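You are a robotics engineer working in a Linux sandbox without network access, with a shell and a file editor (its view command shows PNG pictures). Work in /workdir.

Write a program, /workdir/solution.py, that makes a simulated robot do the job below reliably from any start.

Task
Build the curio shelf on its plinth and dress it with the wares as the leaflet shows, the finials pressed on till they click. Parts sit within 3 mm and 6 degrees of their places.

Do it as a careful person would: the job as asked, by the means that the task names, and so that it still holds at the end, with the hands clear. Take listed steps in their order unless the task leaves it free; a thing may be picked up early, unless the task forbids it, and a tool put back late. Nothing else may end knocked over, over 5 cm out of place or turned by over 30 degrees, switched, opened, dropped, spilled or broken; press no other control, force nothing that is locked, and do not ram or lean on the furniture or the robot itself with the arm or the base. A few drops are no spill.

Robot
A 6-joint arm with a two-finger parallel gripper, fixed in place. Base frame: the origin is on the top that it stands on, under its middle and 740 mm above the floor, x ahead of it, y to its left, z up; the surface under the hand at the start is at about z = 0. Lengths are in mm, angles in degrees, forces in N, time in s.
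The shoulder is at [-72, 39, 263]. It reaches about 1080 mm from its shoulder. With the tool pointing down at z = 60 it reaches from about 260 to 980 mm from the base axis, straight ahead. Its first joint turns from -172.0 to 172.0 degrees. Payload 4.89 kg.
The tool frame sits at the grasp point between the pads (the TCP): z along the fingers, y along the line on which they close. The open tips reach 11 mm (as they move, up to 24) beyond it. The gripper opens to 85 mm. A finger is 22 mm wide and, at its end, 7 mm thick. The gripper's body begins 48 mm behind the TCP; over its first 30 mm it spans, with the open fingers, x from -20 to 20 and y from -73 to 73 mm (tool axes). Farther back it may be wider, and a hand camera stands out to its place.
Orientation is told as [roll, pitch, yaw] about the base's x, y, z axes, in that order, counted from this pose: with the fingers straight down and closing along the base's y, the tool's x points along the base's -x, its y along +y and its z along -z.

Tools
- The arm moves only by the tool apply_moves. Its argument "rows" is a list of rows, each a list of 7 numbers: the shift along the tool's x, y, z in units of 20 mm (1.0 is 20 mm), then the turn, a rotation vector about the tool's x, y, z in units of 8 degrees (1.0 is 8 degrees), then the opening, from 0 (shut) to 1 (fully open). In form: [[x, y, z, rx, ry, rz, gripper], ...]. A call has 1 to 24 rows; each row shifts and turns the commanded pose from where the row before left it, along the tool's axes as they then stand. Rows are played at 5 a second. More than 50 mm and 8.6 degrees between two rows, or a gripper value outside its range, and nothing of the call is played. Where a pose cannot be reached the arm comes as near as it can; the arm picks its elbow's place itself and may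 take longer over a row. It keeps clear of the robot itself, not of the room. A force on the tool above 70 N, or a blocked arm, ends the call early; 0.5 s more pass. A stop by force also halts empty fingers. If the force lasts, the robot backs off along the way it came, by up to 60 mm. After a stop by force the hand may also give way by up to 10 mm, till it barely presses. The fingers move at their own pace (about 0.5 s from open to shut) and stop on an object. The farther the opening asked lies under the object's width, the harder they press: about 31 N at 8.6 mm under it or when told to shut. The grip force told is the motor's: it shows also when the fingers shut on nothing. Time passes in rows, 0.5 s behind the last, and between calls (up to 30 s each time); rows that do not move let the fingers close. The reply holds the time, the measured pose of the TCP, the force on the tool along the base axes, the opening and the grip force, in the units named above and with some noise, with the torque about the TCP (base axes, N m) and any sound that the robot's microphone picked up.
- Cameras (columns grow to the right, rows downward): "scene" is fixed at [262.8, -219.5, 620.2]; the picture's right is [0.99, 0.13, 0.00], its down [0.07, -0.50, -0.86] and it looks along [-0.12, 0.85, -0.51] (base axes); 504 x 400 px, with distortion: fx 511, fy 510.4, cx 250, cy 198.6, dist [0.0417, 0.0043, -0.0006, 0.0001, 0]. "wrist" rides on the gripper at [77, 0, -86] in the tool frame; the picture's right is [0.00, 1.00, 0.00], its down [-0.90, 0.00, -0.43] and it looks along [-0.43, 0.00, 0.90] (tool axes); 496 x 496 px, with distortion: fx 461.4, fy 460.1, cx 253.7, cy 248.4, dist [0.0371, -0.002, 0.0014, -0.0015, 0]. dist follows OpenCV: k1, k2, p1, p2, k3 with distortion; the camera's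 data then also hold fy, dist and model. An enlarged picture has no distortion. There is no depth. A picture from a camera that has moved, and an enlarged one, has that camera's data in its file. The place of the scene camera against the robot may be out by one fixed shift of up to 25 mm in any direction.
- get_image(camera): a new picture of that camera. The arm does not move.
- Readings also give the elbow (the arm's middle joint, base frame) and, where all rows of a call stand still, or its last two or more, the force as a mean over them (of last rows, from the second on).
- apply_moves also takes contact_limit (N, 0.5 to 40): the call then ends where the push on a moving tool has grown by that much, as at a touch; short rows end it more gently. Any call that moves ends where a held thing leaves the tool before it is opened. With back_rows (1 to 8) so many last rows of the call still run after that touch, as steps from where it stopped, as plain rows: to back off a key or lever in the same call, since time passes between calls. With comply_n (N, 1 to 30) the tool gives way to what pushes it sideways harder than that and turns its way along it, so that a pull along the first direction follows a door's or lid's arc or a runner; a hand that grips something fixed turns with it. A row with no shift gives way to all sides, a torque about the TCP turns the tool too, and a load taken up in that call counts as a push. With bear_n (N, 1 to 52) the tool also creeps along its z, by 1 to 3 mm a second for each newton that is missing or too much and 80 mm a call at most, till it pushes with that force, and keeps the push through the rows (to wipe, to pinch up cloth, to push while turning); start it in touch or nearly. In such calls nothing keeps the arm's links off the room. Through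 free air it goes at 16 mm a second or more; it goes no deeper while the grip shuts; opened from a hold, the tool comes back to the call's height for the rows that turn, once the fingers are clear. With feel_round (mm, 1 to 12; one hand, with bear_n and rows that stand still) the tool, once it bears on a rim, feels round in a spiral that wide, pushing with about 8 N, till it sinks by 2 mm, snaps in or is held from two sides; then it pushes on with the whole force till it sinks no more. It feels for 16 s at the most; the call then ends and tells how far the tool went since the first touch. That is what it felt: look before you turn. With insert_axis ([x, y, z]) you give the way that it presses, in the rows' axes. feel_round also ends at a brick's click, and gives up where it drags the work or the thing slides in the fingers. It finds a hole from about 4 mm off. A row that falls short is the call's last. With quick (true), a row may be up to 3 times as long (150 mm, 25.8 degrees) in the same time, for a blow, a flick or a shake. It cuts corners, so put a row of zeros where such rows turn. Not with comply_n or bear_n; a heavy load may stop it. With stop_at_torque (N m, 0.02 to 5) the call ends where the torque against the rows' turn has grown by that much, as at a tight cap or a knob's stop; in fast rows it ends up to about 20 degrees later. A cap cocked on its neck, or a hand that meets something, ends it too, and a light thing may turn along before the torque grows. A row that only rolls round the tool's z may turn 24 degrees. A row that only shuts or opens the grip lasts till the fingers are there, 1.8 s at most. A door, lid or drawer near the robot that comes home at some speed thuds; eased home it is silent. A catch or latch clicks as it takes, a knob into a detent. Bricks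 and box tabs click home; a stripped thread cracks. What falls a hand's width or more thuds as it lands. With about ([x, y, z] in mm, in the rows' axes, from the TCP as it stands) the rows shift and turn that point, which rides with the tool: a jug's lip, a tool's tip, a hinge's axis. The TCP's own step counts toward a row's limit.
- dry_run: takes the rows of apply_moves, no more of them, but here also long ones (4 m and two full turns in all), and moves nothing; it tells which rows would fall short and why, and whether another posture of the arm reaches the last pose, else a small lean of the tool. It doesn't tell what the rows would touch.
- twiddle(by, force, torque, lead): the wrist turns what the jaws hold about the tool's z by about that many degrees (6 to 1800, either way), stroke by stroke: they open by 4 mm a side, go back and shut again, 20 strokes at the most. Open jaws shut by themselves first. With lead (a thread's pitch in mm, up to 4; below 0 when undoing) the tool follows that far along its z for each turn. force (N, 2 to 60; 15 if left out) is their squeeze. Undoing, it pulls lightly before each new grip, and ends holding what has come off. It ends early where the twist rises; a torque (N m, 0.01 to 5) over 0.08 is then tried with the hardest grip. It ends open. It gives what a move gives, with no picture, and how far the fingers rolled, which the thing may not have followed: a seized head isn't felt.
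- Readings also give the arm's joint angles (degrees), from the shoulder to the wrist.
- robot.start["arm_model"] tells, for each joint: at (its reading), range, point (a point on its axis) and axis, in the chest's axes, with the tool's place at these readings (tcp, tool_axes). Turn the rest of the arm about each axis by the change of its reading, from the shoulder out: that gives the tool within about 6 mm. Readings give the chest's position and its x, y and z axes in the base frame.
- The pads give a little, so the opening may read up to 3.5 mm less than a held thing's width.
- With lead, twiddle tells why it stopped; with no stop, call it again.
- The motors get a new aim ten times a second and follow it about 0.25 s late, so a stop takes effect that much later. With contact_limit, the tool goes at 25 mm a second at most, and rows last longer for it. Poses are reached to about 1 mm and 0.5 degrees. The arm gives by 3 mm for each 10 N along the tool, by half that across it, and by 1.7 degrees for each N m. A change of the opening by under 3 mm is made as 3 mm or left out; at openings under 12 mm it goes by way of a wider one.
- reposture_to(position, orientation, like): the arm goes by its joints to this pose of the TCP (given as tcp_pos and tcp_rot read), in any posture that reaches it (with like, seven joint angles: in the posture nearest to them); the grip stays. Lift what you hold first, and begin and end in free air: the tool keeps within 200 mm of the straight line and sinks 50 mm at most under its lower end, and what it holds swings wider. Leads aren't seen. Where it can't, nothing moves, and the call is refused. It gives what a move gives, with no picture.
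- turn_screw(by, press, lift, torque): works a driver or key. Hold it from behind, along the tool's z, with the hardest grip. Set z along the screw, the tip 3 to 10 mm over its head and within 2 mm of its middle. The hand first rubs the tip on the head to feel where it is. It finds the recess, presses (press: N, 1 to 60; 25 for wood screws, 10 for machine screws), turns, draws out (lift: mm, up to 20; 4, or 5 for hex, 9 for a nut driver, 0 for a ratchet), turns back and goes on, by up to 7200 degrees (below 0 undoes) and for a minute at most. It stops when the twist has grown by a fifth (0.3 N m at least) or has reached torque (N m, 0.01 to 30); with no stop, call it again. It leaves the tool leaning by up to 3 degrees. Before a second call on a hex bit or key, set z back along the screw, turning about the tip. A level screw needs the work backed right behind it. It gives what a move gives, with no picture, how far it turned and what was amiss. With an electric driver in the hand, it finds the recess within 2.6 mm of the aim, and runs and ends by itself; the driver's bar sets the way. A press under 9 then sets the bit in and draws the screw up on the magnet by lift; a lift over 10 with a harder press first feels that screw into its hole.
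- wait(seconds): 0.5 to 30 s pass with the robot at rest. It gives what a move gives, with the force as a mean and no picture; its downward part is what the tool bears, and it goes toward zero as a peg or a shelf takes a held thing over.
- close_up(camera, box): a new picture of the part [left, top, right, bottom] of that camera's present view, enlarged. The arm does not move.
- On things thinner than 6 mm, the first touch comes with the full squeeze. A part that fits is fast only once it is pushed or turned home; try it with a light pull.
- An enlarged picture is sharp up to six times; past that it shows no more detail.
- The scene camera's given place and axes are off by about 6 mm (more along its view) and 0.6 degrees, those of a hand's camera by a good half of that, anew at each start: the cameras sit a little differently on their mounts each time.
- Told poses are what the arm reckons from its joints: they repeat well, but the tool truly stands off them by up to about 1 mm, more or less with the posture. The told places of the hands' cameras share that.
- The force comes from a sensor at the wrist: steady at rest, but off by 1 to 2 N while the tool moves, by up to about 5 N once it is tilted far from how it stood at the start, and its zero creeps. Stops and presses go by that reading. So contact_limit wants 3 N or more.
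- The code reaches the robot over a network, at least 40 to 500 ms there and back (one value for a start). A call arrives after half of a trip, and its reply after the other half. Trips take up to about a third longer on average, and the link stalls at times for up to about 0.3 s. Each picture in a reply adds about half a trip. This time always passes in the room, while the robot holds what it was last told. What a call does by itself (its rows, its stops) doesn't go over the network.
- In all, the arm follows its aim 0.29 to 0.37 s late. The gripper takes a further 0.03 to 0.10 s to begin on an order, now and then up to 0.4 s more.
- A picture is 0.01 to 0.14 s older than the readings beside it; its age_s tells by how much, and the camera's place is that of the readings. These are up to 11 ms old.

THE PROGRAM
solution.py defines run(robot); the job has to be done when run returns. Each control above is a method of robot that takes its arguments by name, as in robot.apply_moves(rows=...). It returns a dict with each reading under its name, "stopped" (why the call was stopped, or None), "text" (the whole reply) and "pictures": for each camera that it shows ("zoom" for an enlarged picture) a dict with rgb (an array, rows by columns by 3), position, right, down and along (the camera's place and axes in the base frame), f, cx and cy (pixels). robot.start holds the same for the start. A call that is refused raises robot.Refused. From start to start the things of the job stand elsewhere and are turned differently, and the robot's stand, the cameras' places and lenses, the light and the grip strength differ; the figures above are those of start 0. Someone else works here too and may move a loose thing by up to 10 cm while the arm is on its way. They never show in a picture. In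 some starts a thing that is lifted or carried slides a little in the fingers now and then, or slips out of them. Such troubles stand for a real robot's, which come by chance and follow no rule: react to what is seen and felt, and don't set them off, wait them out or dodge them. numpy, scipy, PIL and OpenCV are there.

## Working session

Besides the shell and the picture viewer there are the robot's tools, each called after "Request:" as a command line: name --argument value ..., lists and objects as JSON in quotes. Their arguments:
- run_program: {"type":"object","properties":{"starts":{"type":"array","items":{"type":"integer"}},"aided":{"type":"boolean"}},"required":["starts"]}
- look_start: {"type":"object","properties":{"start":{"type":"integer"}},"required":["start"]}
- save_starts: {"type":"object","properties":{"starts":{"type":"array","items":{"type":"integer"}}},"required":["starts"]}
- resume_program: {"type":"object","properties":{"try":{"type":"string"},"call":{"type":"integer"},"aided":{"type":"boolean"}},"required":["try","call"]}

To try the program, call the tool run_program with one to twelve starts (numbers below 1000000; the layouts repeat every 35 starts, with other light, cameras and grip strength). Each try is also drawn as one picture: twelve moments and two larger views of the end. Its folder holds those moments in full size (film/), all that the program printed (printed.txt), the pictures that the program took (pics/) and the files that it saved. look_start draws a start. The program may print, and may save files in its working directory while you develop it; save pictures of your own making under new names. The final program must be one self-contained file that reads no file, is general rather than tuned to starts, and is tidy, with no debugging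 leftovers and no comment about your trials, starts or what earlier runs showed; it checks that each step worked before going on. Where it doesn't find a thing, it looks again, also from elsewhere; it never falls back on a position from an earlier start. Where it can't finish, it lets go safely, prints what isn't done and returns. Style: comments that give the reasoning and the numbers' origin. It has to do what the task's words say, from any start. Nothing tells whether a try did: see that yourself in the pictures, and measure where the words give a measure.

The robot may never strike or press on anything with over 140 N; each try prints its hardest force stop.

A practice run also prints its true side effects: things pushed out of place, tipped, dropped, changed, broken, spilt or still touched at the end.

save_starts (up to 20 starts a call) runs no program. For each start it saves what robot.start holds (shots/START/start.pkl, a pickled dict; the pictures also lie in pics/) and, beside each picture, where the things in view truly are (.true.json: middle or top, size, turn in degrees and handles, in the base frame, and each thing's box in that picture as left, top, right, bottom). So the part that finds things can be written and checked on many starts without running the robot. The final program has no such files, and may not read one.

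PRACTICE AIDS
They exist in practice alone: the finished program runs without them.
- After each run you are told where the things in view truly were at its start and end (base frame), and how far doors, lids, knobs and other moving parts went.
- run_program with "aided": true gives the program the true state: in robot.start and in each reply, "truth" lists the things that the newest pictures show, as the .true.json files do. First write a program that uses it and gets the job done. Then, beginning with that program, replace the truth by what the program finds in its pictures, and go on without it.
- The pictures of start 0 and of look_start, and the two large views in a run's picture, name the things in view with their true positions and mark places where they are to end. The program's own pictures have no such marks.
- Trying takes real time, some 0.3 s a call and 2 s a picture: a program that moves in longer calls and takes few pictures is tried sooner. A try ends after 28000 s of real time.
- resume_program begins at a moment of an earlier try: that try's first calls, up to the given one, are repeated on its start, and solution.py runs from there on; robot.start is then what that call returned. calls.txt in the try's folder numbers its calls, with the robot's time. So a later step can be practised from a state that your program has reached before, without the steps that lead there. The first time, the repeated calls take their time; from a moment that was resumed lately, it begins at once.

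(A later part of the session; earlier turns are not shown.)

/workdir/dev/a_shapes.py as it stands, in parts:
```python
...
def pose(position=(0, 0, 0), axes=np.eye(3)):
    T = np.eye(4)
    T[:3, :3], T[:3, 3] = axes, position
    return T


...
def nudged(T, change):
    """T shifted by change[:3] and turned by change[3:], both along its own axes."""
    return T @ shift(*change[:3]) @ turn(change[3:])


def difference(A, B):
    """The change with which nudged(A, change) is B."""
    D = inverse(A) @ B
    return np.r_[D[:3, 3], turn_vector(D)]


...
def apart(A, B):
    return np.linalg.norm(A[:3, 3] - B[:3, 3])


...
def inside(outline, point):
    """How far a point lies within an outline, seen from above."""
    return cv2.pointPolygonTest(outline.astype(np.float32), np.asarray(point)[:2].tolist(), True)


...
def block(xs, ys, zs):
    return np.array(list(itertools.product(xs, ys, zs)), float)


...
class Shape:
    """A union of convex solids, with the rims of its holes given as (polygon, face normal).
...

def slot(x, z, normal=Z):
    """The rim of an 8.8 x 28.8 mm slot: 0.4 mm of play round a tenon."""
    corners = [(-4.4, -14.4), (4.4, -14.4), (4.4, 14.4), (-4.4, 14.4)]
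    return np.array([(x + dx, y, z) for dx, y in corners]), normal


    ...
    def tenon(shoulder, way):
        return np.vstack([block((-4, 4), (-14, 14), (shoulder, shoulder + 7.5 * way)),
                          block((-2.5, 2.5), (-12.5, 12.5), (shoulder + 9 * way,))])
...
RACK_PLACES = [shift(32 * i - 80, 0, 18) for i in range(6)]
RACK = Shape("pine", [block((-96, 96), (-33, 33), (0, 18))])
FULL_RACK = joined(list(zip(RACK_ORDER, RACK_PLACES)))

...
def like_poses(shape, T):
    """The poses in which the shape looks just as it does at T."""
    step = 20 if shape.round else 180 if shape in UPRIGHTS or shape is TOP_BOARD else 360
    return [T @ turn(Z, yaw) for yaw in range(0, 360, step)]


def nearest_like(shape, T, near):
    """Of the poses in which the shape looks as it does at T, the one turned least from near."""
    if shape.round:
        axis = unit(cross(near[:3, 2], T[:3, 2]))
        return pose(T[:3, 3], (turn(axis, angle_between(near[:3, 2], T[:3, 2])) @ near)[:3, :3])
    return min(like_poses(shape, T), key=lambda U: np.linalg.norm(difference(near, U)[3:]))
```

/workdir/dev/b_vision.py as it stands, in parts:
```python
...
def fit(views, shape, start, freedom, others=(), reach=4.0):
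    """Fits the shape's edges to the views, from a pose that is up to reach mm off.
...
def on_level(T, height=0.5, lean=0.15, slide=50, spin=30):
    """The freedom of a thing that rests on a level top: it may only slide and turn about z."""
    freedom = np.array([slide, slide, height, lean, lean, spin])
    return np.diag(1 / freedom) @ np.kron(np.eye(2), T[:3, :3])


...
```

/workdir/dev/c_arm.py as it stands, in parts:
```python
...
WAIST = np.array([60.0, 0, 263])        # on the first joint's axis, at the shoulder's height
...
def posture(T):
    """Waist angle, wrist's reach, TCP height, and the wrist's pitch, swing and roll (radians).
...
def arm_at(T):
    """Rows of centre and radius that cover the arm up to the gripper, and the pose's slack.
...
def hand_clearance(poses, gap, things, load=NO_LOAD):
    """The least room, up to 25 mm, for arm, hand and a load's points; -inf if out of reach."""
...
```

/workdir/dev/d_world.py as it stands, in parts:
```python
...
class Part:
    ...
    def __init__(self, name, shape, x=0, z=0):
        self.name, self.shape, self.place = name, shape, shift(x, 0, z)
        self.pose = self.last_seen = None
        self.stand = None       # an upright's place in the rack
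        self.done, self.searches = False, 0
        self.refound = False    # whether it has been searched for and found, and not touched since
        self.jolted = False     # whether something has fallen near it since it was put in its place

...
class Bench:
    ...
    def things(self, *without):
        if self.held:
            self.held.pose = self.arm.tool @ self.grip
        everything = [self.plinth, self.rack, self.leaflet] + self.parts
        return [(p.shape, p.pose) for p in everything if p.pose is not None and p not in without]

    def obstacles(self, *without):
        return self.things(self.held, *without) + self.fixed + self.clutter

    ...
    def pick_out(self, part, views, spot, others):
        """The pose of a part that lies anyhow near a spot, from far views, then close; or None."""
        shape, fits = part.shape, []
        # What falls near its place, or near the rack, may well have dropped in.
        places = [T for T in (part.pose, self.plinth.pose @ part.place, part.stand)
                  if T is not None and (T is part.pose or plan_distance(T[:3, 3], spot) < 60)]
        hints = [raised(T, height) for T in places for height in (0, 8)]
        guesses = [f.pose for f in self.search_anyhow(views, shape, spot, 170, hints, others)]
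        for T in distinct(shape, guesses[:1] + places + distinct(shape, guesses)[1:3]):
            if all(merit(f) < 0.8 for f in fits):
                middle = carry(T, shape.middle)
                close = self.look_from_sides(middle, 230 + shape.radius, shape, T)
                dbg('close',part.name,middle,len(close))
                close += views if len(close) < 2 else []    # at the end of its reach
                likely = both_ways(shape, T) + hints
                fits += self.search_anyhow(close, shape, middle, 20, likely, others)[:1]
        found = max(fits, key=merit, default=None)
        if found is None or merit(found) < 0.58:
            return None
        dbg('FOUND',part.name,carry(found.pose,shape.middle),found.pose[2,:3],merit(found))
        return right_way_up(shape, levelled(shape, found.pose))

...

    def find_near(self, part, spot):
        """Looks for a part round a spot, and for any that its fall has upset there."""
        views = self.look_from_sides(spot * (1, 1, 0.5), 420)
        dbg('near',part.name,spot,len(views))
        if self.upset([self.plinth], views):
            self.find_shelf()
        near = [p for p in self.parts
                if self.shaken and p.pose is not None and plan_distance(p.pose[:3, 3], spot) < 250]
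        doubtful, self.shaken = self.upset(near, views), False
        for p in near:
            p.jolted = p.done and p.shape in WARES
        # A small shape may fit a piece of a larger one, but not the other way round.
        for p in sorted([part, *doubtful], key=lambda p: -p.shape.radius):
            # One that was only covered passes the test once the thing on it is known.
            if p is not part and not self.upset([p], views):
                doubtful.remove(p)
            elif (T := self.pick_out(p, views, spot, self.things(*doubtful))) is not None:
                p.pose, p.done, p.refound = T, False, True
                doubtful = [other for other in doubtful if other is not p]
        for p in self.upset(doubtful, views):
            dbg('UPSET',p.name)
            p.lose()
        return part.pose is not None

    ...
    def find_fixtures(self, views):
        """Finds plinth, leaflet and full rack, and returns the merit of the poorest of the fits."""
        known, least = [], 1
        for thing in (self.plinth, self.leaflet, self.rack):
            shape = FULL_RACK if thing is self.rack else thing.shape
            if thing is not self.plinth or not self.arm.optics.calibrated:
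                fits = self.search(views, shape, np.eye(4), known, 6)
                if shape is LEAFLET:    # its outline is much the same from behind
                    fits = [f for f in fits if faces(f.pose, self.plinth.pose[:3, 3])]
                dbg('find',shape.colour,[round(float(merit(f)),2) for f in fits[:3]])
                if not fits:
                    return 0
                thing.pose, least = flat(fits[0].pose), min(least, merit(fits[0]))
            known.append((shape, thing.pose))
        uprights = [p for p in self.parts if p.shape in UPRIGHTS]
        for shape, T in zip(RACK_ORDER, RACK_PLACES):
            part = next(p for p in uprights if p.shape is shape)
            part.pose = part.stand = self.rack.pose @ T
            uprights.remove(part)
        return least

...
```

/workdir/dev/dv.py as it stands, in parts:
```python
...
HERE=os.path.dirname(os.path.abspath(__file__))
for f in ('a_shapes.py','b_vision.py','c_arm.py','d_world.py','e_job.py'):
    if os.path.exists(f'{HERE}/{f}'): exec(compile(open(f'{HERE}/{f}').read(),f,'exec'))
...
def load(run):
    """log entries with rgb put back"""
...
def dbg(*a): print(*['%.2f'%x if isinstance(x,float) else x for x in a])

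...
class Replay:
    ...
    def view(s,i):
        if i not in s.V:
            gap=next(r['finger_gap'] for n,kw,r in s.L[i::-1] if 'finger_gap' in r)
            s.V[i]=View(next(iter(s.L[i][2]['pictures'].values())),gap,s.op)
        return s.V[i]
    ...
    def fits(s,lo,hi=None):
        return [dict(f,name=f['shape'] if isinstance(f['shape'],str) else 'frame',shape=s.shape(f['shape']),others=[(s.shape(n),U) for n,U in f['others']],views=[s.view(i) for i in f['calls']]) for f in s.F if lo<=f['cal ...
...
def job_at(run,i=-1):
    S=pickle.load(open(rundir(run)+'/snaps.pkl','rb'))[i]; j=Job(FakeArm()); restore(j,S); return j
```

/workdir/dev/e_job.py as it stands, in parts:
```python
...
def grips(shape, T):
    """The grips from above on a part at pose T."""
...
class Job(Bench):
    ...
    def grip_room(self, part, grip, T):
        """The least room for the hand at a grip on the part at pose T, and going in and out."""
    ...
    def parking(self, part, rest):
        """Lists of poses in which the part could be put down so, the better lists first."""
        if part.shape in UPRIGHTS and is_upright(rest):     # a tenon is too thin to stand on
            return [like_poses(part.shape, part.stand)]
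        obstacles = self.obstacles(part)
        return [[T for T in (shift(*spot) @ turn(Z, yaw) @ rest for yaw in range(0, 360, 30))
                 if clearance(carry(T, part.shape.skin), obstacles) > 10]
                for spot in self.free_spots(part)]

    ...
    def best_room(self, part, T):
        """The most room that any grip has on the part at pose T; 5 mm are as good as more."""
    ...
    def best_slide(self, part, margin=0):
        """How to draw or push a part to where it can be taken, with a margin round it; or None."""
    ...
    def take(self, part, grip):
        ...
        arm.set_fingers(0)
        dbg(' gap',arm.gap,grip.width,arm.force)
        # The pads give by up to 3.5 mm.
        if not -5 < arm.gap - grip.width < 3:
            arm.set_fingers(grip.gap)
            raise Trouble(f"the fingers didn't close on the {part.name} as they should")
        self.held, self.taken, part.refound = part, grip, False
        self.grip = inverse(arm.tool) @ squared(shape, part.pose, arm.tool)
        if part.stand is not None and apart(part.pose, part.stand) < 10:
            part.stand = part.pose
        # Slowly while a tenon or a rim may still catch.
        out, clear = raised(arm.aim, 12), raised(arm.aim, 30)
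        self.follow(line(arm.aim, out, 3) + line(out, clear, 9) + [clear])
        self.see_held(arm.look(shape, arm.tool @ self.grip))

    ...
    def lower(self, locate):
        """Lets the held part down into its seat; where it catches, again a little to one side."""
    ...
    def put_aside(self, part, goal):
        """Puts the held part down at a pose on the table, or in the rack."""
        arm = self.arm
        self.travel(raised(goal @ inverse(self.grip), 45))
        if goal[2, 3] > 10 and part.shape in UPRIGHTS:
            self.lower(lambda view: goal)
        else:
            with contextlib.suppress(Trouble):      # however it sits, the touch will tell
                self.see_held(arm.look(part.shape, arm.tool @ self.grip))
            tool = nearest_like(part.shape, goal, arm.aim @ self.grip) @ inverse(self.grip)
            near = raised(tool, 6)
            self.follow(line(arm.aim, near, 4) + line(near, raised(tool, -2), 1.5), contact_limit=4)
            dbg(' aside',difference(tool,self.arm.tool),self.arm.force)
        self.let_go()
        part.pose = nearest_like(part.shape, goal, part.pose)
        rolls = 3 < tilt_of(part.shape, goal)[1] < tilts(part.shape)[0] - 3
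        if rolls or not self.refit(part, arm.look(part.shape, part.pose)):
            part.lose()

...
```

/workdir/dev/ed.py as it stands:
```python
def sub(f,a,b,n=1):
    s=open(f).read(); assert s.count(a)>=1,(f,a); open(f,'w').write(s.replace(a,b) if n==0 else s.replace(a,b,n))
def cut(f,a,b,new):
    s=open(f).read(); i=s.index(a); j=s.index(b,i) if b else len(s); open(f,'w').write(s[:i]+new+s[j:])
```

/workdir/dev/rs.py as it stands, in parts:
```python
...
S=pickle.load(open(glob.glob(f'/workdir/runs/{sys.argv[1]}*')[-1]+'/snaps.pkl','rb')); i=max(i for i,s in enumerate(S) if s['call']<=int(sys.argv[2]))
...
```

```bash
cd /workdir/dev; export OMP_NUM_THREADS=1; python3 - <<'E'
from ed import *
sub('a_shapes.py','''def slot(x, z, normal=Z):
    """The rim of an 8.8 x 28.8 mm slot: 0.4 mm of play round a tenon."""
    corners = [(-4.4, -14.4), (4.4, -14.4), (4.4, 14.4), (-4.4, 14.4)]
    return np.array([(x + dx, y, z) for dx, y in corners]), normal
''','''def slot(x, z, normal=Z, play=0.4):
    """The rim of a slot that leaves so much play round an 8 x 28 mm tenon."""
    corners = [(-1, -1), (1, -1), (1, 1), (-1, 1)]
    return np.array([(x + a * (4 + play), b * (14 + play), z) for a, b in corners]), normal
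''')
sub('a_shapes.py','''RACK = Shape("pine", [block((-96, 96), (-33, 33), (0, 18))])
''','''RACK = Shape("table", [block((-95.5, 95.5), (-32, 32), (0, 18))],
             [slot(T[0, 3], 18, play=0.8) for T in RACK_PLACES])
''')
sub('d_world.py','''        self.stand = None       # an upright's place in the rack
''','''        self.stand = None       # an upright's place in the rack's frame
''')
sub('d_world.py','''        places = [T for T in (part.pose, self.plinth.pose @ part.place, part.stand)
''','''        places = [T for T in (part.pose, self.plinth.pose @ part.place, self.stand(part))
''')
sub('d_world.py','''            part.pose = part.stand = self.rack.pose @ T
''','''            part.pose, part.stand = self.rack.pose @ T, T
''')
sub('d_world.py','''    def find_near(self, part, spot):
''','''    def stand(self, part, view=None):
        """An upright's place in the rack, else None. A fall or a push may have shifted the rack."""
        if view:
            T = self.rack.pose
            found = max((fit([view], RACK, T, on_level(T, 0.3, 0.05), self.things(self.rack), reach)
                         for reach in (4, 15, 40)), key=lambda f: f.support)
            dbg(' rack',difference(T,found.pose),*found[1:])
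            self.rack.pose = found.pose if found.support > 0.6 and found.seen > 150 else T
        return None if part.stand is None else self.rack.pose @ part.stand

    def find_near(self, part, spot):
''')
sub('e_job.py','''            return [like_poses(part.shape, part.stand)]
''','''            return [like_poses(part.shape, self.stand(part))]
''')
sub('e_job.py','''        if part.stand is not None and apart(part.pose, part.stand) < 10:
            part.stand = part.pose
''','')
sub('e_job.py','''            self.lower(lambda view: goal)
''','''            self.lower(lambda view: self.stand(part, view))
            goal = self.stand(part)
''')
E
cat wrap.py | grep -n "stand"; cat > t98.py <<'E'
from dv import *
import glob
def test(R,i,T):
    f=R.fits(i)[0]; v=R.view(i); others=[(f['shape'],f['T'])]+[o for o in f['others'] if o[0] is not RACK]
    out=[]
    for off in ((0,0,0),(12,-9,3),(-25,15,-8),(30,20,10)):
        U=nudged(T,np.array([off[0],off[1],0,0,0,off[2]],float))
        g=max((fit([v],RACK,U,on_level(U,.3,.05),others,r) for r in (4,15,40)),key=lambda f:f.support)
        d=difference(f['T'],nearest_like(f['shape'],min((g.pose@P for P in RACK_PLACES),key=lambda P:apart(P,f['T'])),f['T']))
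        out.append('%s %.2f %d'%(np.r_[difference(T,g.pose)[[0,1,5]]].round(1),g.support,g.seen))
        if off==(0,0,0): d0=d
    print(i,d0[[0,1,5]],*out)
R=Replay('073_start197'); j=job_at('073_start197',-1)
for i in (720,722,740): test(R,i,j.rack.pose)
for d in sorted(glob.glob('../runs/07[03]_*')):
    run=os.path.basename(d)
    if run=='073_start197' or not os.path.exists(d+'/snaps.pkl'): continue
    try: tr=open(d+'/printed.txt').read()
    except: continue
    F=pickle.load(open(d+'/fits.pkl','rb')); j=job_at(run,-1); T=j.rack.pose
    cs=[f['call'] for f in F if f['shape'] in ('SHORT','MEDIUM','TALL','TALLEST') and len(f['calls'])==1 and 27<f['T'][2,3]<33 and f['T'][2,2]**2>.99 and apart(f['T'],T)<90]
    if cs:
        print(run); R=Replay(run)
        for i in sorted(set(cs))[:3]: test(R,i,T)
E
python3 t98.py
```

```text
720 [ 9.68 -7.16  1.86] [-10.1   5.2   1.9] 0.98 554 [-10.1   5.2   1.9] 0.98 554 [-10.2   5.2   1.9] 0.98 554 [21.8  6.2  1.9] 0.84 426
722 [ 9.8  -7.16  1.75] [-10.1   5.1   1.7] 0.96 565 [-10.1   5.1   1.7] 0.97 562 [-10.1   5.1   1.7] 0.97 565 [21.8  6.1  1.7] 0.83 440
740 [ 9.56 -6.92  1.76] [-10.1   5.    1.7] 0.98 572 [-10.1   5.    1.7] 0.98 572 [-10.1   5.    1.7] 0.97 574 [21.8  6.   1.7] 0.83 446
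```

```bash
cd /workdir/dev; cat rs.py; cat wrap.py | head -70; python3 rs.py 073_start197 706
```

```text
"""rs.py RUN CALL : build, to resume from the last snapshot at or before CALL"""
import sys,pickle,glob,os,subprocess
S=pickle.load(open(glob.glob(f'/workdir/runs/{sys.argv[1]}*')[-1]+'/snaps.pkl','rb')); i=max(i for i,s in enumerate(S) if s['call']<=int(sys.argv[2]))
subprocess.run('./build.sh d_world.py e_job.py; python3 resume.py %s %d'%(sys.argv[1],i),shell=True)


# ---- DEV WRAPPER ----
import pickle, time, traceback
np.set_printoptions(precision=2,suppress=True,linewidth=200)
class Logged:
    def __init__(s,robot): s.robot=robot; s.start=robot.start; s.Refused=robot.Refused; s.log=[('start',{},s.strip(robot.start))]
    @staticmethod
    def strip(r):
        r=dict(r); r['pictures']={k:{a:b for a,b in p.items() if a!='rgb'} for k,p in r.get('pictures',{}).items()}; return r
    def __getattr__(s,name):
        def call(**kw):
            r=getattr(s.robot,name)(**kw); s.log.append((name,kw,s.strip(r))); return r
        return call
_run=run
def run(robot):
    global LOG
    LOG=Logged(robot); t0=time.time()
    try: _run(LOG)
    except BaseException: print(' | '.join(l.strip() for l in traceback.format_exc().split('\n')[3:] if '~~' not in l and '^^' not in l)[-330:])
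    finally:
        dbgsnap(JOB); pickle.dump(SNAPS,open('snaps.pkl','wb'))
        pickle.dump(LOG.log,open('log.pkl','wb')); pickle.dump(FITS,open('fits.pkl','wb')); open('trace.txt','w').write('\n'.join(TRACE))
        print('calls',len(LOG.log),'real %.0f cpu %.0f'%(time.time()-t0,time.process_time()))
TRACE=[]
def dbg(*a):
    TRACE.append('[%d] '%(len(LOG.log)-1)+' '.join('%.2f'%x if isinstance(x,float) else str(x) for x in a))
FITS=[]
def dbgname(shape):
    return next((k for k,v in globals().items() if v is shape),None) or (shape.solids,shape.rims)
def dbgfit(views,shape,start,whiten,others,reach,T):
    if len(views)<3: FITS.append(dict(call=len(LOG.log)-1,calls=[v.call for v in views],shape=dbgname(shape),start=start,whiten=whiten,others=[(dbgname(s),U) for s,U in others],reach=reach,T=T,mount=views[0].optics.mount_error,table=views[0].optics.table))
_init=View.__init__
def _view_init(s,*a): _init(s,*a); s.call=len(LOG.log)-1
View.__init__=_view_init
def snapshot(job):
    a=job.arm
    return dict(call=len(LOG.log)-1,mount=a.optics.mount_error,table=a.optics.table,aim=a.aim,tool=a.tool,gap=a.gap,opening=a.opening,offset=a.offset,
        parts=[{k:v for k,v in vars(p).items() if k not in('shape','place')} for p in job.parts+[job.plinth,job.rack,job.leaflet]],
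        held=job.parts.index(job.held) if job.held else None,grip=job.grip,outline=job.outline,bearing=job.bearing,shaken=job.shaken,
        fixed=[(s.colour,s.solids,T) for s,T in job.fixed],clutter=[(np.packbits(c.away==0),c.high[2]) for c,T in job.clutter])
def restore(job,S):
    a=job.arm; a.optics.mount_error,a.optics.table,a.optics.calibrated=S['mount'],S['table'],True
    a.aim,a.tool,a.gap,a.opening,a.offset=S['aim'],S['tool'],S['gap'],S['opening'],S['offset']
    for p,d in zip(job.parts+[job.plinth,job.rack,job.leaflet],S['parts']): vars(p).update({k:v for k,v in d.items() if k!='place'})
    job.held=None if S['held'] is None else job.parts[S['held']]; job.grip=S['grip']; job.outline=S['outline']; job.bearing=S['bearing']; job.shaken=S.get('shaken',True)
    job.fixed=[(STAND,np.eye(4))]+list(walls(job.outline))
    job.clutter=[(Clutter(np.unpackbits(b).reshape(520,520)>0,h),np.eye(4)) for b,h in S['clutter']]
SNAPS=[]
def dbgsnap(job): SNAPS.append(snapshot(job))
_jinit=Job.__init__
def _job_init(s,arm):
    global JOB
    arm.robot.start['pictures'].setdefault('scene',dict(position=[0,0,900.],along=[1,0,-1.]))
    _jinit(s,arm); JOB=s
    if RESUME:
        import base64,zlib
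        S=pickle.loads(zlib.decompress(base64.b64decode(RESUME))); s.survey=lambda: restore(s,S)
Job.__init__=_job_init
RESUME=None
/workdir/runs/073_start197 705 8
```

```bash
cd /workdir/dev; python3 - <<'E'
from ed import *
sub('wrap.py','''    job.held=None if S['held']''','''    for p in job.parts:
        if p.stand is not None and abs(p.stand[0,0]-1)+abs(p.stand[1,3])>1e-9: p.stand=min(RACK_PLACES,key=lambda P:apart(job.rack.pose@P,p.stand))
    job.held=None if S['held']''')
E
python3 rs.py 073_start197 706; export OMP_NUM_THREADS=1; cat > t96.py <<'E'
from dv import *
j=job_at('073_start206',-1); part=j.parts[15]; shape=part.shape
print(part.pose, inside(j.outline,part.pose[:3,3]), np.linalg.norm(part.pose[:2,3]-WAIST[:2]))
for g in grips(shape,part.pose):
    tool=part.pose@g.hold
    if g.cost<1: print(round(g.cost),g.gap,np.degrees(posture(tool)[3:]).round(),round(arm_at(tool)[1]),round(j.grip_room(part,g,part.pose),1), round(hand_clearance([tool],g.gap,j.obstacles(part))))
print(j.best_room(part,part.pose), j.best_slide(part))
E
python3 t96.py; sed -n 1,140p c_arm.py
```

```text
/workdir/runs/073_start197 705 8
[[   0.53   -0.85   -0.    917.38]
 [   0.85    0.53    0.   -377.5 ]
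 [  -0.     -0.      1.      0.  ]
 [   0.      0.      0.      1.  ]] 17.759615913313485 936.8099297305104
# ------------------------------------------------------------------------------------------------
# The arm: reach, clearance, routes and moves
# ------------------------------------------------------------------------------------------------

# Link sizes as robot.start["arm_model"] gives them.
WAIST = np.array([60.0, 0, 263])        # on the first joint's axis, at the shoulder's height
UPPER_ARM, FOREARM, WRIST_LINK, SIDE_STEP, HAND = 425, 392, 100, 134, 242
FULL_STRETCH = 811                      # shoulder to the forearm's end with the elbow bent by 14
POST = np.array([-82, -142, 598])       # the top of a post on the robot's stand
STAND = Shape("dark", [block((-180, 180), (-200, 200), (0, 125))])     # with the 20 mm it keeps off
FULL_GAP = 85
NO_LOAD = np.zeros((0, 3))


def hand_pose(position, yaw, lean=0.0):
    """Fingers down, the camera facing along yaw. A lean below 0 tips the fingers that way too."""
    return pose(position) @ turn(Z, yaw) @ turn(Y, lean) @ pose(axes=np.diag([-1.0, 1, -1]))


def raised(T, height):
    return shift(0, 0, height) @ T


def arm_axes(waist, pitch):
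    """Unit vectors: outward, to the arm's left, and along the short wrist link."""
    out = np.array([np.cos(waist), np.sin(waist), 0])
    return out, np.array([-out[1], out[0], 0]), out * np.cos(pitch) - Z * np.sin(pitch)


def posture(T):
    """Waist angle, wrist's reach, TCP height, and the wrist's pitch, swing and roll (radians).

    Blending these gives moves that swing round the robot and never overwind the last joint.
    """
    x, z = T[:3, 0], T[:3, 2]
    wrist = T[:3, 3] - HAND * z - WAIST
    waist = np.arctan2(wrist[1], wrist[0]) - np.arcsin(min(1, SIDE_STEP / np.hypot(*wrist[:2])))
    out, left, _ = arm_axes(waist, 0)
    link = unit(cross(z, left))
    return np.array([waist, wrist @ out, T[2, 3], np.arctan2(-link[2], link @ out),
                     np.arccos(z @ left), np.arctan2(cross(x, link) @ z, -link @ x)])


def from_posture(u):
    """The pose for a posture, drawn in as far as the arm's length demands."""
    waist, reach, height, pitch, swing, roll = u
    out, left, link = arm_axes(waist, pitch)
    z = left * np.cos(swing) + cross(left, link) * np.sin(swing)
    x = -link * np.cos(roll) - cross(z, link) * np.sin(roll)
    rise = height - HAND * z[2] - WRIST_LINK * link[2] - WAIST[2]
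    reach = min(reach, np.sqrt(max(FULL_STRETCH ** 2 - rise ** 2, 0)) + WRIST_LINK * link @ out)
    position = WAIST + reach * out + SIDE_STEP * left + HAND * z
    return pose((*position[:2], height), np.column_stack([x, cross(z, x), z]))


def arm_at(T):
    """Rows of centre and radius that cover the arm up to the gripper, and the pose's slack.

    The slack tells how far, in mm or degrees, T lies within the nearest of the arm's limits.
    """
    waist, _, _, pitch, swing, roll = posture(T)
    out, left, link = arm_axes(waist, pitch)
    wrist = T[:3, 3] - HAND * T[:3, 2]
    end = wrist - WRIST_LINK * link - SIDE_STEP * left
    stretch = np.linalg.norm(end - WAIST)
    slack = min(stretch - 165, FULL_STRETCH + 1 - stretch, (end - WAIST) @ out - 60,
                168 - abs(np.degrees(roll)), 72 - abs(np.degrees(swing) - 90))
    if slack < -3:
        return None, slack
    lift = np.arctan2(end[2] - WAIST[2], (end - WAIST) @ out) + np.arccos(
        (stretch ** 2 + UPPER_ARM ** 2 - FOREARM ** 2) / (2 * stretch * UPPER_ARM))
    elbow = WAIST + UPPER_ARM * (out * np.cos(lift) + Z * np.sin(lift))
    upper_arm = np.linspace(WAIST, elbow, 8) + 138 * left
    forearm = np.linspace(elbow, end, 12) + 7 * left
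    # The arm refuses to bring its forearm nearer to the post, or its hand nearer to the post or
    # to its own links, than dry runs tell here.
    post = np.linspace(POST * (1, 1, 0), POST, 16)
    hand = carry(T, [(0, 0, 0), (0, 0, -HAND), (0, 0, -120), (80, 0, -100)])
    slack = min(slack, cdist(forearm, post).min() - 102, cdist(hand, post).min() - 105,
                cdist(hand, upper_arm).min() - 150, cdist(hand, forearm).min() - 85)
    corner = end + SIDE_STEP * left
    links = [(upper_arm[3:], 65), (forearm, 52),
             (np.linspace(end - 20 * left, corner, 5), 50),
             (np.linspace(corner - 25 * link, wrist, 4), 50),
             (np.linspace(wrist - 25 * T[:3, 2], wrist + 110 * T[:3, 2], 5), 47)]
    return np.vstack([np.column_stack([centres, np.full(len(centres), radius)])
                      for centres, radius in links]), slack


@functools.cache
def hand_skin(gap):
    """Points all over the gripper, in the tool frame; closest together on the fingertips."""
    rest = [block((-20, 20), (-38, 38), (-48, -80)), turned((38, -76), (38, -140)),
            block((60, 102), (-17, 17), (-77, -128)),       # the camera,
            block((30, 70), (-17, 17), (-100, -135)),       # its bracket
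            block((-57, -35), (-17, 17), (-82, -135))]      # and the gripper's plug
    solids = finger_solids(gap) + rest
    return np.vstack([surface_points(s, 4 if s[:, 2].max() > 0 else 9) for s in solids])


def box_distances(points, shape, T):
    """Points in the frame of a shape at pose T, and how far at least they are from it."""
    local = T[:3, :3].T @ (points.T - T[:3, 3:])
    return local.T, np.maximum(shape.low[:, None] - local, local - shape.high[:, None]).max(0)


def clearance(points, things, least=40.0):
    """The least distance of points (or spheres, with a radius added) to (shape, pose) pairs."""
    radii = points[:, 3] if points.shape[1] > 3 else np.zeros(len(points))
    for shape, T in things:
        local, distances = box_distances(points[:, :3], shape, T)
        near = distances < radii + least
        if near.any():
            least = min(least, (-shape.depth(local[near]) - radii[near]).min())
    return least


def hand_clearance(poses, gap, things, load=NO_LOAD):
    """The least room, up to 25 mm, for arm, hand and a load's points; -inf if out of reach."""
    spheres, slacks = zip(*map(arm_at, poses))
    if min(slacks) < -2.5:
        return -np.inf
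    # The room runs out steadily past a limit, so that an arm that has strayed there finds back.
    # The arm's outline is known less well than the hand's, so it keeps 8 mm more.
    least = clearance(np.vstack(spheres) + (0, 0, 0, 8), things, 25 + 10 * min(0, *slacks))
    skin, poses = np.vstack([hand_skin(round(gap)), load]), np.array(poses)
    # Only what comes near a ball round the skin needs the test point by point.
    for piece in (skin[skin[:, 2] > -45], skin[skin[:, 2] <= -45]):
        middle = (piece.min(0) + piece.max(0)) / 2
        radius, middles = cdist([middle], piece).max(), (poses @ (*middle, 1))[:, :3]
        for thing in things:
            near = poses[box_distances(middles, *thing)[1] < radius + least]
            if len(near):
                least = clearance(np.vstack([carry(T, piece) for T in near]), [thing], least)
    return least


def line(A, B, step, turn_step=7.0):
    """Poses from A (left out) straight to B, at most step mm and turn_step degrees apart."""
    change = difference(A, B)Traceback (most recent call last):
  File "/workdir/dev/t96.py", line 6, in <module>
    if g.cost<1: print(round(g.cost),g.gap,np.degrees(posture(tool)[3:]).round(),round(arm_at(tool)[1]),round(j.grip_room(part,g,part.pose),1), round(hand_clearance([tool],g.gap,j.obstacles(part))))
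                                                                                                                                                ~~~~~^^^^^^^^^^^^^^^^^^^^^^^^^^^^^^^^^^^^^^^^^^^^^^^^
OverflowError: cannot convert float infinity to integer
```

Request:
resume_program --try "073_start197" --call 705 --aided true

```text
start 197: the program ran to its end; ended at 2567 s after 449 calls; force stops 1, the hardest at 70 N; side effects: none; picture: runs/074_start197/film.png
truly, at the start (base frame, mm): shelf plinth middle [249.0, -610.0, 11.0], turned -92.0 degrees; medium upright middle [386.0, -338.0, 48.0], turned -93.0 degrees; medium upright middle [384.0, -402.0, 48.0], turned -93.0 degrees; tallest upright middle [389.0, -274.0, 73.0], turned -93.0 degrees; short upright middle [382.0, -434.0, 38.0], turned -93.0 degrees; tall upright middle [388.0, -306.0, 63.0], turned -93.0 degrees; short upright middle [385.0, -370.0, 38.0], turned -93.0 degrees; long shelf board middle [327.0, -864.0, 5.0], turned -86.0 degrees; short shelf board middle [450.0, -800.0, 5.0], turned -90.0 degrees; top shelf board middle [399.0, -601.0, 9.0], turned 105.0 degrees; show cup middle [252.0, -328.0, 14.0], turned -90.0 degrees; show cup middle [56.0, -417.0, 14.0], turned 146.0 degrees; show cup middle [492.0, -288.0, 14.0], turned 62.0 degrees; bud vase middle [207.0, -417.0, 40.0], turned 82.0 degrees; show teapot middle [211.0, -896.0, 25.0], turned -127.0 degrees; show teapot lid middle [150.0, -570.0, 14.0], turned -155.0 degrees
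truly, at the end (base frame, mm): shelf plinth middle [249.0, -610.0, 11.0], turned -92.0 degrees; medium upright middle [253.0, -490.0, 52.0], turned 88.0 degrees; medium upright middle [249.0, -610.0, 52.0], turned -92.0 degrees; tallest upright middle [246.0, -729.0, 77.0], turned 88.0 degrees; short upright middle [247.0, -661.0, 162.0], turned -92.0 degrees; tall upright middle [252.0, -518.0, 137.0], turned -92.0 degrees; short upright middle [248.0, -634.0, 112.0], turned 89.0 degrees; long shelf board middle [251.0, -562.0, 87.0], turned -92.0 degrees; short shelf board middle [247.0, -682.0, 137.0], turned -91.0 degrees; top shelf board middle [250.0, -589.0, 191.0], turned 88.0 degrees; show cup middle [251.0, -550.0, 33.0], turned -86.0 degrees; show cup middle [250.0, -566.0, 103.0], turned -44.0 degrees; show cup middle [247.0, -698.0, 153.0], turned 23.0 degrees; bud vase middle [247.0, -673.0, 59.0], turned 91.0 degrees; show teapot middle [250.0, -583.0, 214.0], turned -93.0 degrees; show teapot lid middle [249.0, -591.0, 243.0], turned 167.0 degrees
The shelf is built and dressed.
calls 450 real 529 cpu 125
```

```bash
cd /workdir/dev; grep -n -E "stop|TROUBLE|rack|==|down" ../runs/074_start197/trace.txt | cut -c1-220 | head -50;  grep -n -E "stop" ../runs/073_start197/trace.txt | cut -c1-220 | head
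```

```text
4:[4] == lower short upright put_aside [ 199.01 -357.91    4.67] [ 385.96 -371.4    18.  ] [ -1. 126.  88.] [52. 74. 12.]
11:[16]  rack [-10.25   5.34  -0.24  -0.    -0.01   1.78] 0.98 0.74570185 556.37
14:[18]  rack [-0.2  -0.17 -0.23 -0.   -0.01 -0.06] 0.94 0.6338424 587.34
17:[31]  down -0.10 [ 0.02 -0.13  0.21 -0.05 -0.08  0.09] [ 0.14 -0.09  2.76] 12
19:[34] == lower short upright put_home [ 391.84 -361.75   17.25] [ 248.63 -634.69   91.95] [ 0. 90. 28.] [ 0. 90.  7.]
36:[63]  down -0.76 [-0.43  0.06  0.75  0.15  0.01 -0.13] [ 0.02 -0.06  2.98] 13
42:[69] == short board put_home [ 450.04 -801.73    0.73] [ 246.8  -682.86  132.01] [-0. 90. 17.] [ 0. 90.  6.]
58:[98]  down 0.02 [ 0.01 -0.24 -0.03 -0.07 -0.02 -0.26] [ 0.04 -0.22  2.63] 12
61:[101] == upper short upright put_home [ 383.04 -435.33   18.  ] [ 247.57 -661.6   141.73] [-0. 90. 25.] [-0. 90.  6.]
77:[129]  down -0.41 [-0.41 -0.16  0.41 -0.14 -0.05  0.31] [0.1  0.54 4.69] 13
84:[135] == blue cup put_home [ 492.57 -289.2    -0.16] [ 246.57 -698.07  139.43] [ 0. 90. -6.] [ 0. 90. -5.]
99:[157]  down -0.13 [-0.38  0.5   0.13  0.09  0.11  0.  ] [-0.18  0.19  2.34] 6
107:[163] == top board put_home [ 349.57 -559.     -0.14] [ 248.84 -589.57  181.36] [ 0. 90. 19.] [-0. 90.  6.]
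122:[191]  down 0.84 [ 0.43  0.48 -0.84 -0.09 -0.05  0.31] [-1.07  0.2   3.05] 11
127:[197] == left finial put_aside [ 576.3  -157.83    6.92] [ 240.12 -334.6     0.  ] [ -3.  45. -86.] [  7. 135. -80.]
134:[210] stop stopped in row 16: the force on the tool changed by as much as was asked; the commanded po [ 256.64 -324.64   28.25] [-1.4  0.1  0.4] 14.80
139:[216] == left finial put_home [ 239.93 -335.37    0.17] [ 253.   -500.33  191.31] [-0. 90. 17.] [-0. 90. -1.]
154:[241]  down 1.41 [ 0.05 -0.09 -1.41 -0.18 -0.1   0.04] [-0.26  0.14  2.23] 10
162:[260] == right finial put_aside [ 130.44 -666.67    7.51] [ 230.16 -328.85    7.5 ] [ 0. 90. 13.] [  0.  90. -52.]
169:[274] stop stopped in row 16: the force on the tool changed by as much as was asked; the commanded po [ 244.44 -336.54   24.65] [ 0.5 -0.3  0.3] 14.80
202:[301] == right finial put_aside [ 226.58 -334.04    7.49] [ 240.12 -334.6     0.  ] [ 30. 111. 147.] [49. 64. 21.]
209:[316] stop stopped in row 16: the force on the tool changed by as much as was asked; the commanded po [ 224.94 -350.04   26.15] [ 3.4 -3.5  0.7] 14.80
214:[322] == right finial put_home [ 238.94 -336.78   -0.04] [ 246.95 -680.54  192.7 ] [-0. 90. 18.] [ 0. 90. -4.]
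229:[348]  down 0.88 [ 0.05 -0.43 -0.88  0.08  0.29  0.05] [0.13 0.18 2.2 ] 10
236:[381] == teapot put_home [ 600.17 -308.18    0.34] [ 249.4  -590.51  189.2 ] [  0.  90. -12.] [ 0. 90.  7.]
251:[404]  down 0.06 [-0.29  0.04 -0.06 -0.03  0.13  0.05] [-0.27  0.13  3.19] 7
257:[410] == lid put_home [ 150.24 -571.18    0.44] [ 249.33 -590.28  229.96] [ -0.  90. -50.] [-0. 90. -2.]
273:[437]  down 0.37 [ 0.08 -0.02 -0.37  0.15 -0.28 -0.01] [-0.3  -0.91  3.98] 12
42:[116] stop stopped in row 16: the force on the tool changed by as much as was asked; the commanded po [ 599.64 -306.84   26.15] [-0.3  0.9  1.2] 62.50
385:[521] stop stopped in row 1: the force on the tool passed its limit at 70 N (the readings are from af [ 318.94 -440.94   41.45] [-0.4  1.3  1.3] 0.00
553:[702] stop stopped in row 16: the force on the tool changed by as much as was asked; the commanded po [ 210.34 -349.84   22.05] [ 0.3 -0.1  0.8] 58.00
727:[974] stop stopped in row 16: the force on the tool changed by as much as was asked; the commanded po [ 234.04 -337.64   22.85] [-1.3  0.1  1.2] 58.00
892:[1230] stop stopped in row 16: the force on the tool changed by as much as was asked; the commanded po [ 233.34 -337.04   23.05] [-1.4  0.5  1. ] 58.00
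1057:[1476] stop stopped in row 16: the force on the tool changed by as much as was asked; the commanded po [ 234.14 -337.04   22.75] [-0.7  0.6  1.6] 58.00
1070:[1496] stop stopped in row 16: the force on the tool changed by as much as was asked; the commanded po [ 213.84 -351.74   20.05] [0.5 0.2 0.7] 58.00
1288:[1843] stop stopped in row 16: the force on the tool changed by as much as was asked; the commanded po [ 216.74 -337.94   40.85] [ 0.3 -0.2  0.5] 58.00
1315:[1882] stop stopped in row 16: the force on the tool changed by as much as was asked; the commanded po [ 223.54 -346.94   21.65] [0.3 0.7 0.6] 58.00
```

```bash
cd /workdir/dev; sed -n 343,388p ../runs/073_start197/trace.txt | grep -v anyhow| cut -c1-330; python3 - <<'E'
import pickle,numpy as np
L=pickle.load(open('../runs/073_start197/log.pkl','rb'))
for i in range(514,524):
    n,k,r=L[i]; print(i,n,len(k.get('rows',[])),{a:b for a,b in k.items() if a!='rows'},r.get('tcp_pos'),r.get('ft_force'),(r.get('stopped') or '')[:200])
E
```

```text
[482] FOUND lower short upright [ 345.93 -503.17   17.17] [ 0.91  0.42 -0.01] 0.85
[494] AGAIN white cup True [-0.54 -0.19 -1.01  0.11  0.06 -0.  ] [np.float64(0.9319833695294094)]
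[497]  refit lower short upright [ 0.08  0.14  0.43 -0.15  0.07  0.01] 0.74 0.97404915 432.51
[497]  refit top board [-0.88 -0.06  0.43 -0.03  0.14 -0.09] 0.94 0.99012136 900.65
[497]  refit lid [-0.76 -0.62  0.12  0.01 -0.01 -0.  ] 0.93 0.9885239 95.89
[497]   check plinth 0.38 0.92 1.0 461.92
[497] == slide lower short upright [ 340.37 -484.41   16.79] [ 339.15 -507.02   50.05] [-41.33 133.76   0.  ] [ -2. 102.  80.]
[500]  refit lower short upright [ 0.13  0.14 -1.16  0.07 -0.05  0.02] 0.90 1.0 344.77
[501]   slide 3 [ 0.12 -1.29  2.66] [0. 0. 0.]
[502]   slide 1.60 [-0.18  0.31  1.76] [-0.2 -0.3  0. ]
[503]   slide 0.20 [-0.18  0.41  0.76] [-0.2 -0.2 -0.1]
[504]   slide -1.22 [ 0.22  0.41 -1.64] [-0.4  0.  -0.1]
[505]   slide -2.64 [ 0.22 -0.99 -2.44] [-0.5  0.2 -0.3]
[506]   slide -4.10 [ 0.02  0.51 -4.14] [-0.5 -0.7  0.7]
[507]   slide -5.36 [-0.98  3.71 -4.14] [ 0.9 -2.   3.6]
[508]   slide -6.04 [-2.28  8.31 -4.24] [ 1.2 -2.5  4.1]
[509]   slide -6.62 [-3.98 12.71 -4.24] [ 0.2 -3.6  5.3]
[510]   slide -6.96 [-5.08 16.71 -4.34] [ 0.3 -2.7  5.9]
[511]   slide -7.18 [-6.48 20.81 -4.34] [ 0.5 -3.1  6. ]
[512]   slide -7.38 [-7.78 25.31 -4.24] [ 1.  -3.6  6.3]
[513]   slide -7.52 [-9.28 30.71 -4.34] [ 1.  -3.7  6.6]
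[514]   slide -7.60 [-10.58  34.31  -4.34] [ 1.5 -4.5  7.5]
[515]   slide -7.50 [-12.28  39.41  -4.44] [ 1.9 -3.7  5.6]
[516]   slide -7.78 [-13.58  44.21  -4.14] [ 1.1 -5.1  7.1]
[517]   slide -7.76 [-15.08  48.81  -4.14] [ 1.7 -3.1  8.4]
[518]   slide -7.48 [-16.08  52.51  -4.24] [ 1.4 -5.   8.4]
[519]   slide -7.20 [-17.68  57.61  -4.14] [ 1.  -4.2  5.9]
[520]   slide -7.42 [-19.78  62.81  -5.84] [-0.2 -3.3  4.2]
[521] stop stopped in row 1: the force on the tool passed its limit at 70 N (the readings are from af [ 318.94 -440.94   41.45] [-0.4  1.3  1.3] 0.00
[525]  refit lower short upright [-0.5  -1.35  7.27  1.39 -0.64 -0.02] 0.40 0.941113 430.14
[525]  refit blue cup [-0. -0.  0.  0.  0. -0.] 0.00 0.00 0.00
[525]  refit top board [ 0.42  0.01 -0.07 -0.    0.01 -0.1 ] 0.09 0.2998744 1041.54
514 apply_moves 1 {} [327.4, -471.8, 43.0] [1.6, -3.6, 8.0] 
515 apply_moves 1 {} [325.7, -466.7, 42.9] [2.0, -2.8, 6.1] 
516 apply_moves 1 {} [324.4, -461.9, 43.2] [1.2, -4.2, 7.6] 
517 apply_moves 1 {} [322.9, -457.3, 43.2] [1.8, -2.2, 8.9] 
518 apply_moves 1 {} [321.9, -453.6, 43.1] [1.5, -4.1, 8.9] 
519 apply_moves 1 {} [320.3, -448.5, 43.2] [1.1, -3.3, 6.4] 
520 apply_moves 1 {} [318.2, -443.3, 41.5] [-0.1, -2.4, 4.7] 
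521 apply_moves 1 {} [318.0, -441.2, 41.8] [-0.4, 1.3, 1.3] stopped in row 1: the force on the tool passed its limit at 70 N (the readings are from after the stop); the commanded pose is now the measured one
522 apply_moves 9 {} [317.8, -441.0, 79.3] [-0.5, 0.9, -0.7] 
523 dry_run 8 {} None None 
```

```bash
cd /workdir/dev; mkdir -p ../dev_bak_075; cp a_shapes.py b_vision.py c_arm.py d_world.py e_job.py wrap.py ../dev_bak_075/; python3 final.py; python3 unused.py; head -40 ../solution.py; grep -n -E "open\(|pickle|dbg|traceback" ../solution.py
```

```text
2703 lines; 0 over 100; 0 over 110
unused ['_']
undefined ['reason', 'refusal', 'trouble']
"""Builds the curio shelf on its plinth and dresses it, in the order of the leaflet.

The hand camera finds every part by fitting a model of its edges to pictures: on the table, in
the fingers and in its place. Lengths are in mm, angles in degrees, forces in N.
"""
import contextlib
import copy
import functools
import itertools
from collections import namedtuple

import cv2
import numpy as np
from numpy.linalg import inv as inverse
from scipy.linalg import eigh
from scipy.ndimage import distance_transform_edt
from scipy.spatial import ConvexHull
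from scipy.spatial.distance import cdist
from scipy.spatial.transform import Rotation

# ------------------------------------------------------------------------------------------------
# Poses (4 x 4 matrices)
# ------------------------------------------------------------------------------------------------

X, Y, Z = np.eye(3)


def unit(v):
    return v / np.maximum(np.linalg.norm(v, axis=-1, keepdims=True), 1e-9)


def cross(u, v):
    """As np.cross for two single vectors, and many times as fast."""
    return np.array([u[1] * v[2] - u[2] * v[1], u[2] * v[0] - u[0] * v[2],
                     u[0] * v[1] - u[1] * v[0]])


def pose(position=(0, 0, 0), axes=np.eye(3)):
    T = np.eye(4)
    T[:3, :3], T[:3, 3] = axes, position
```

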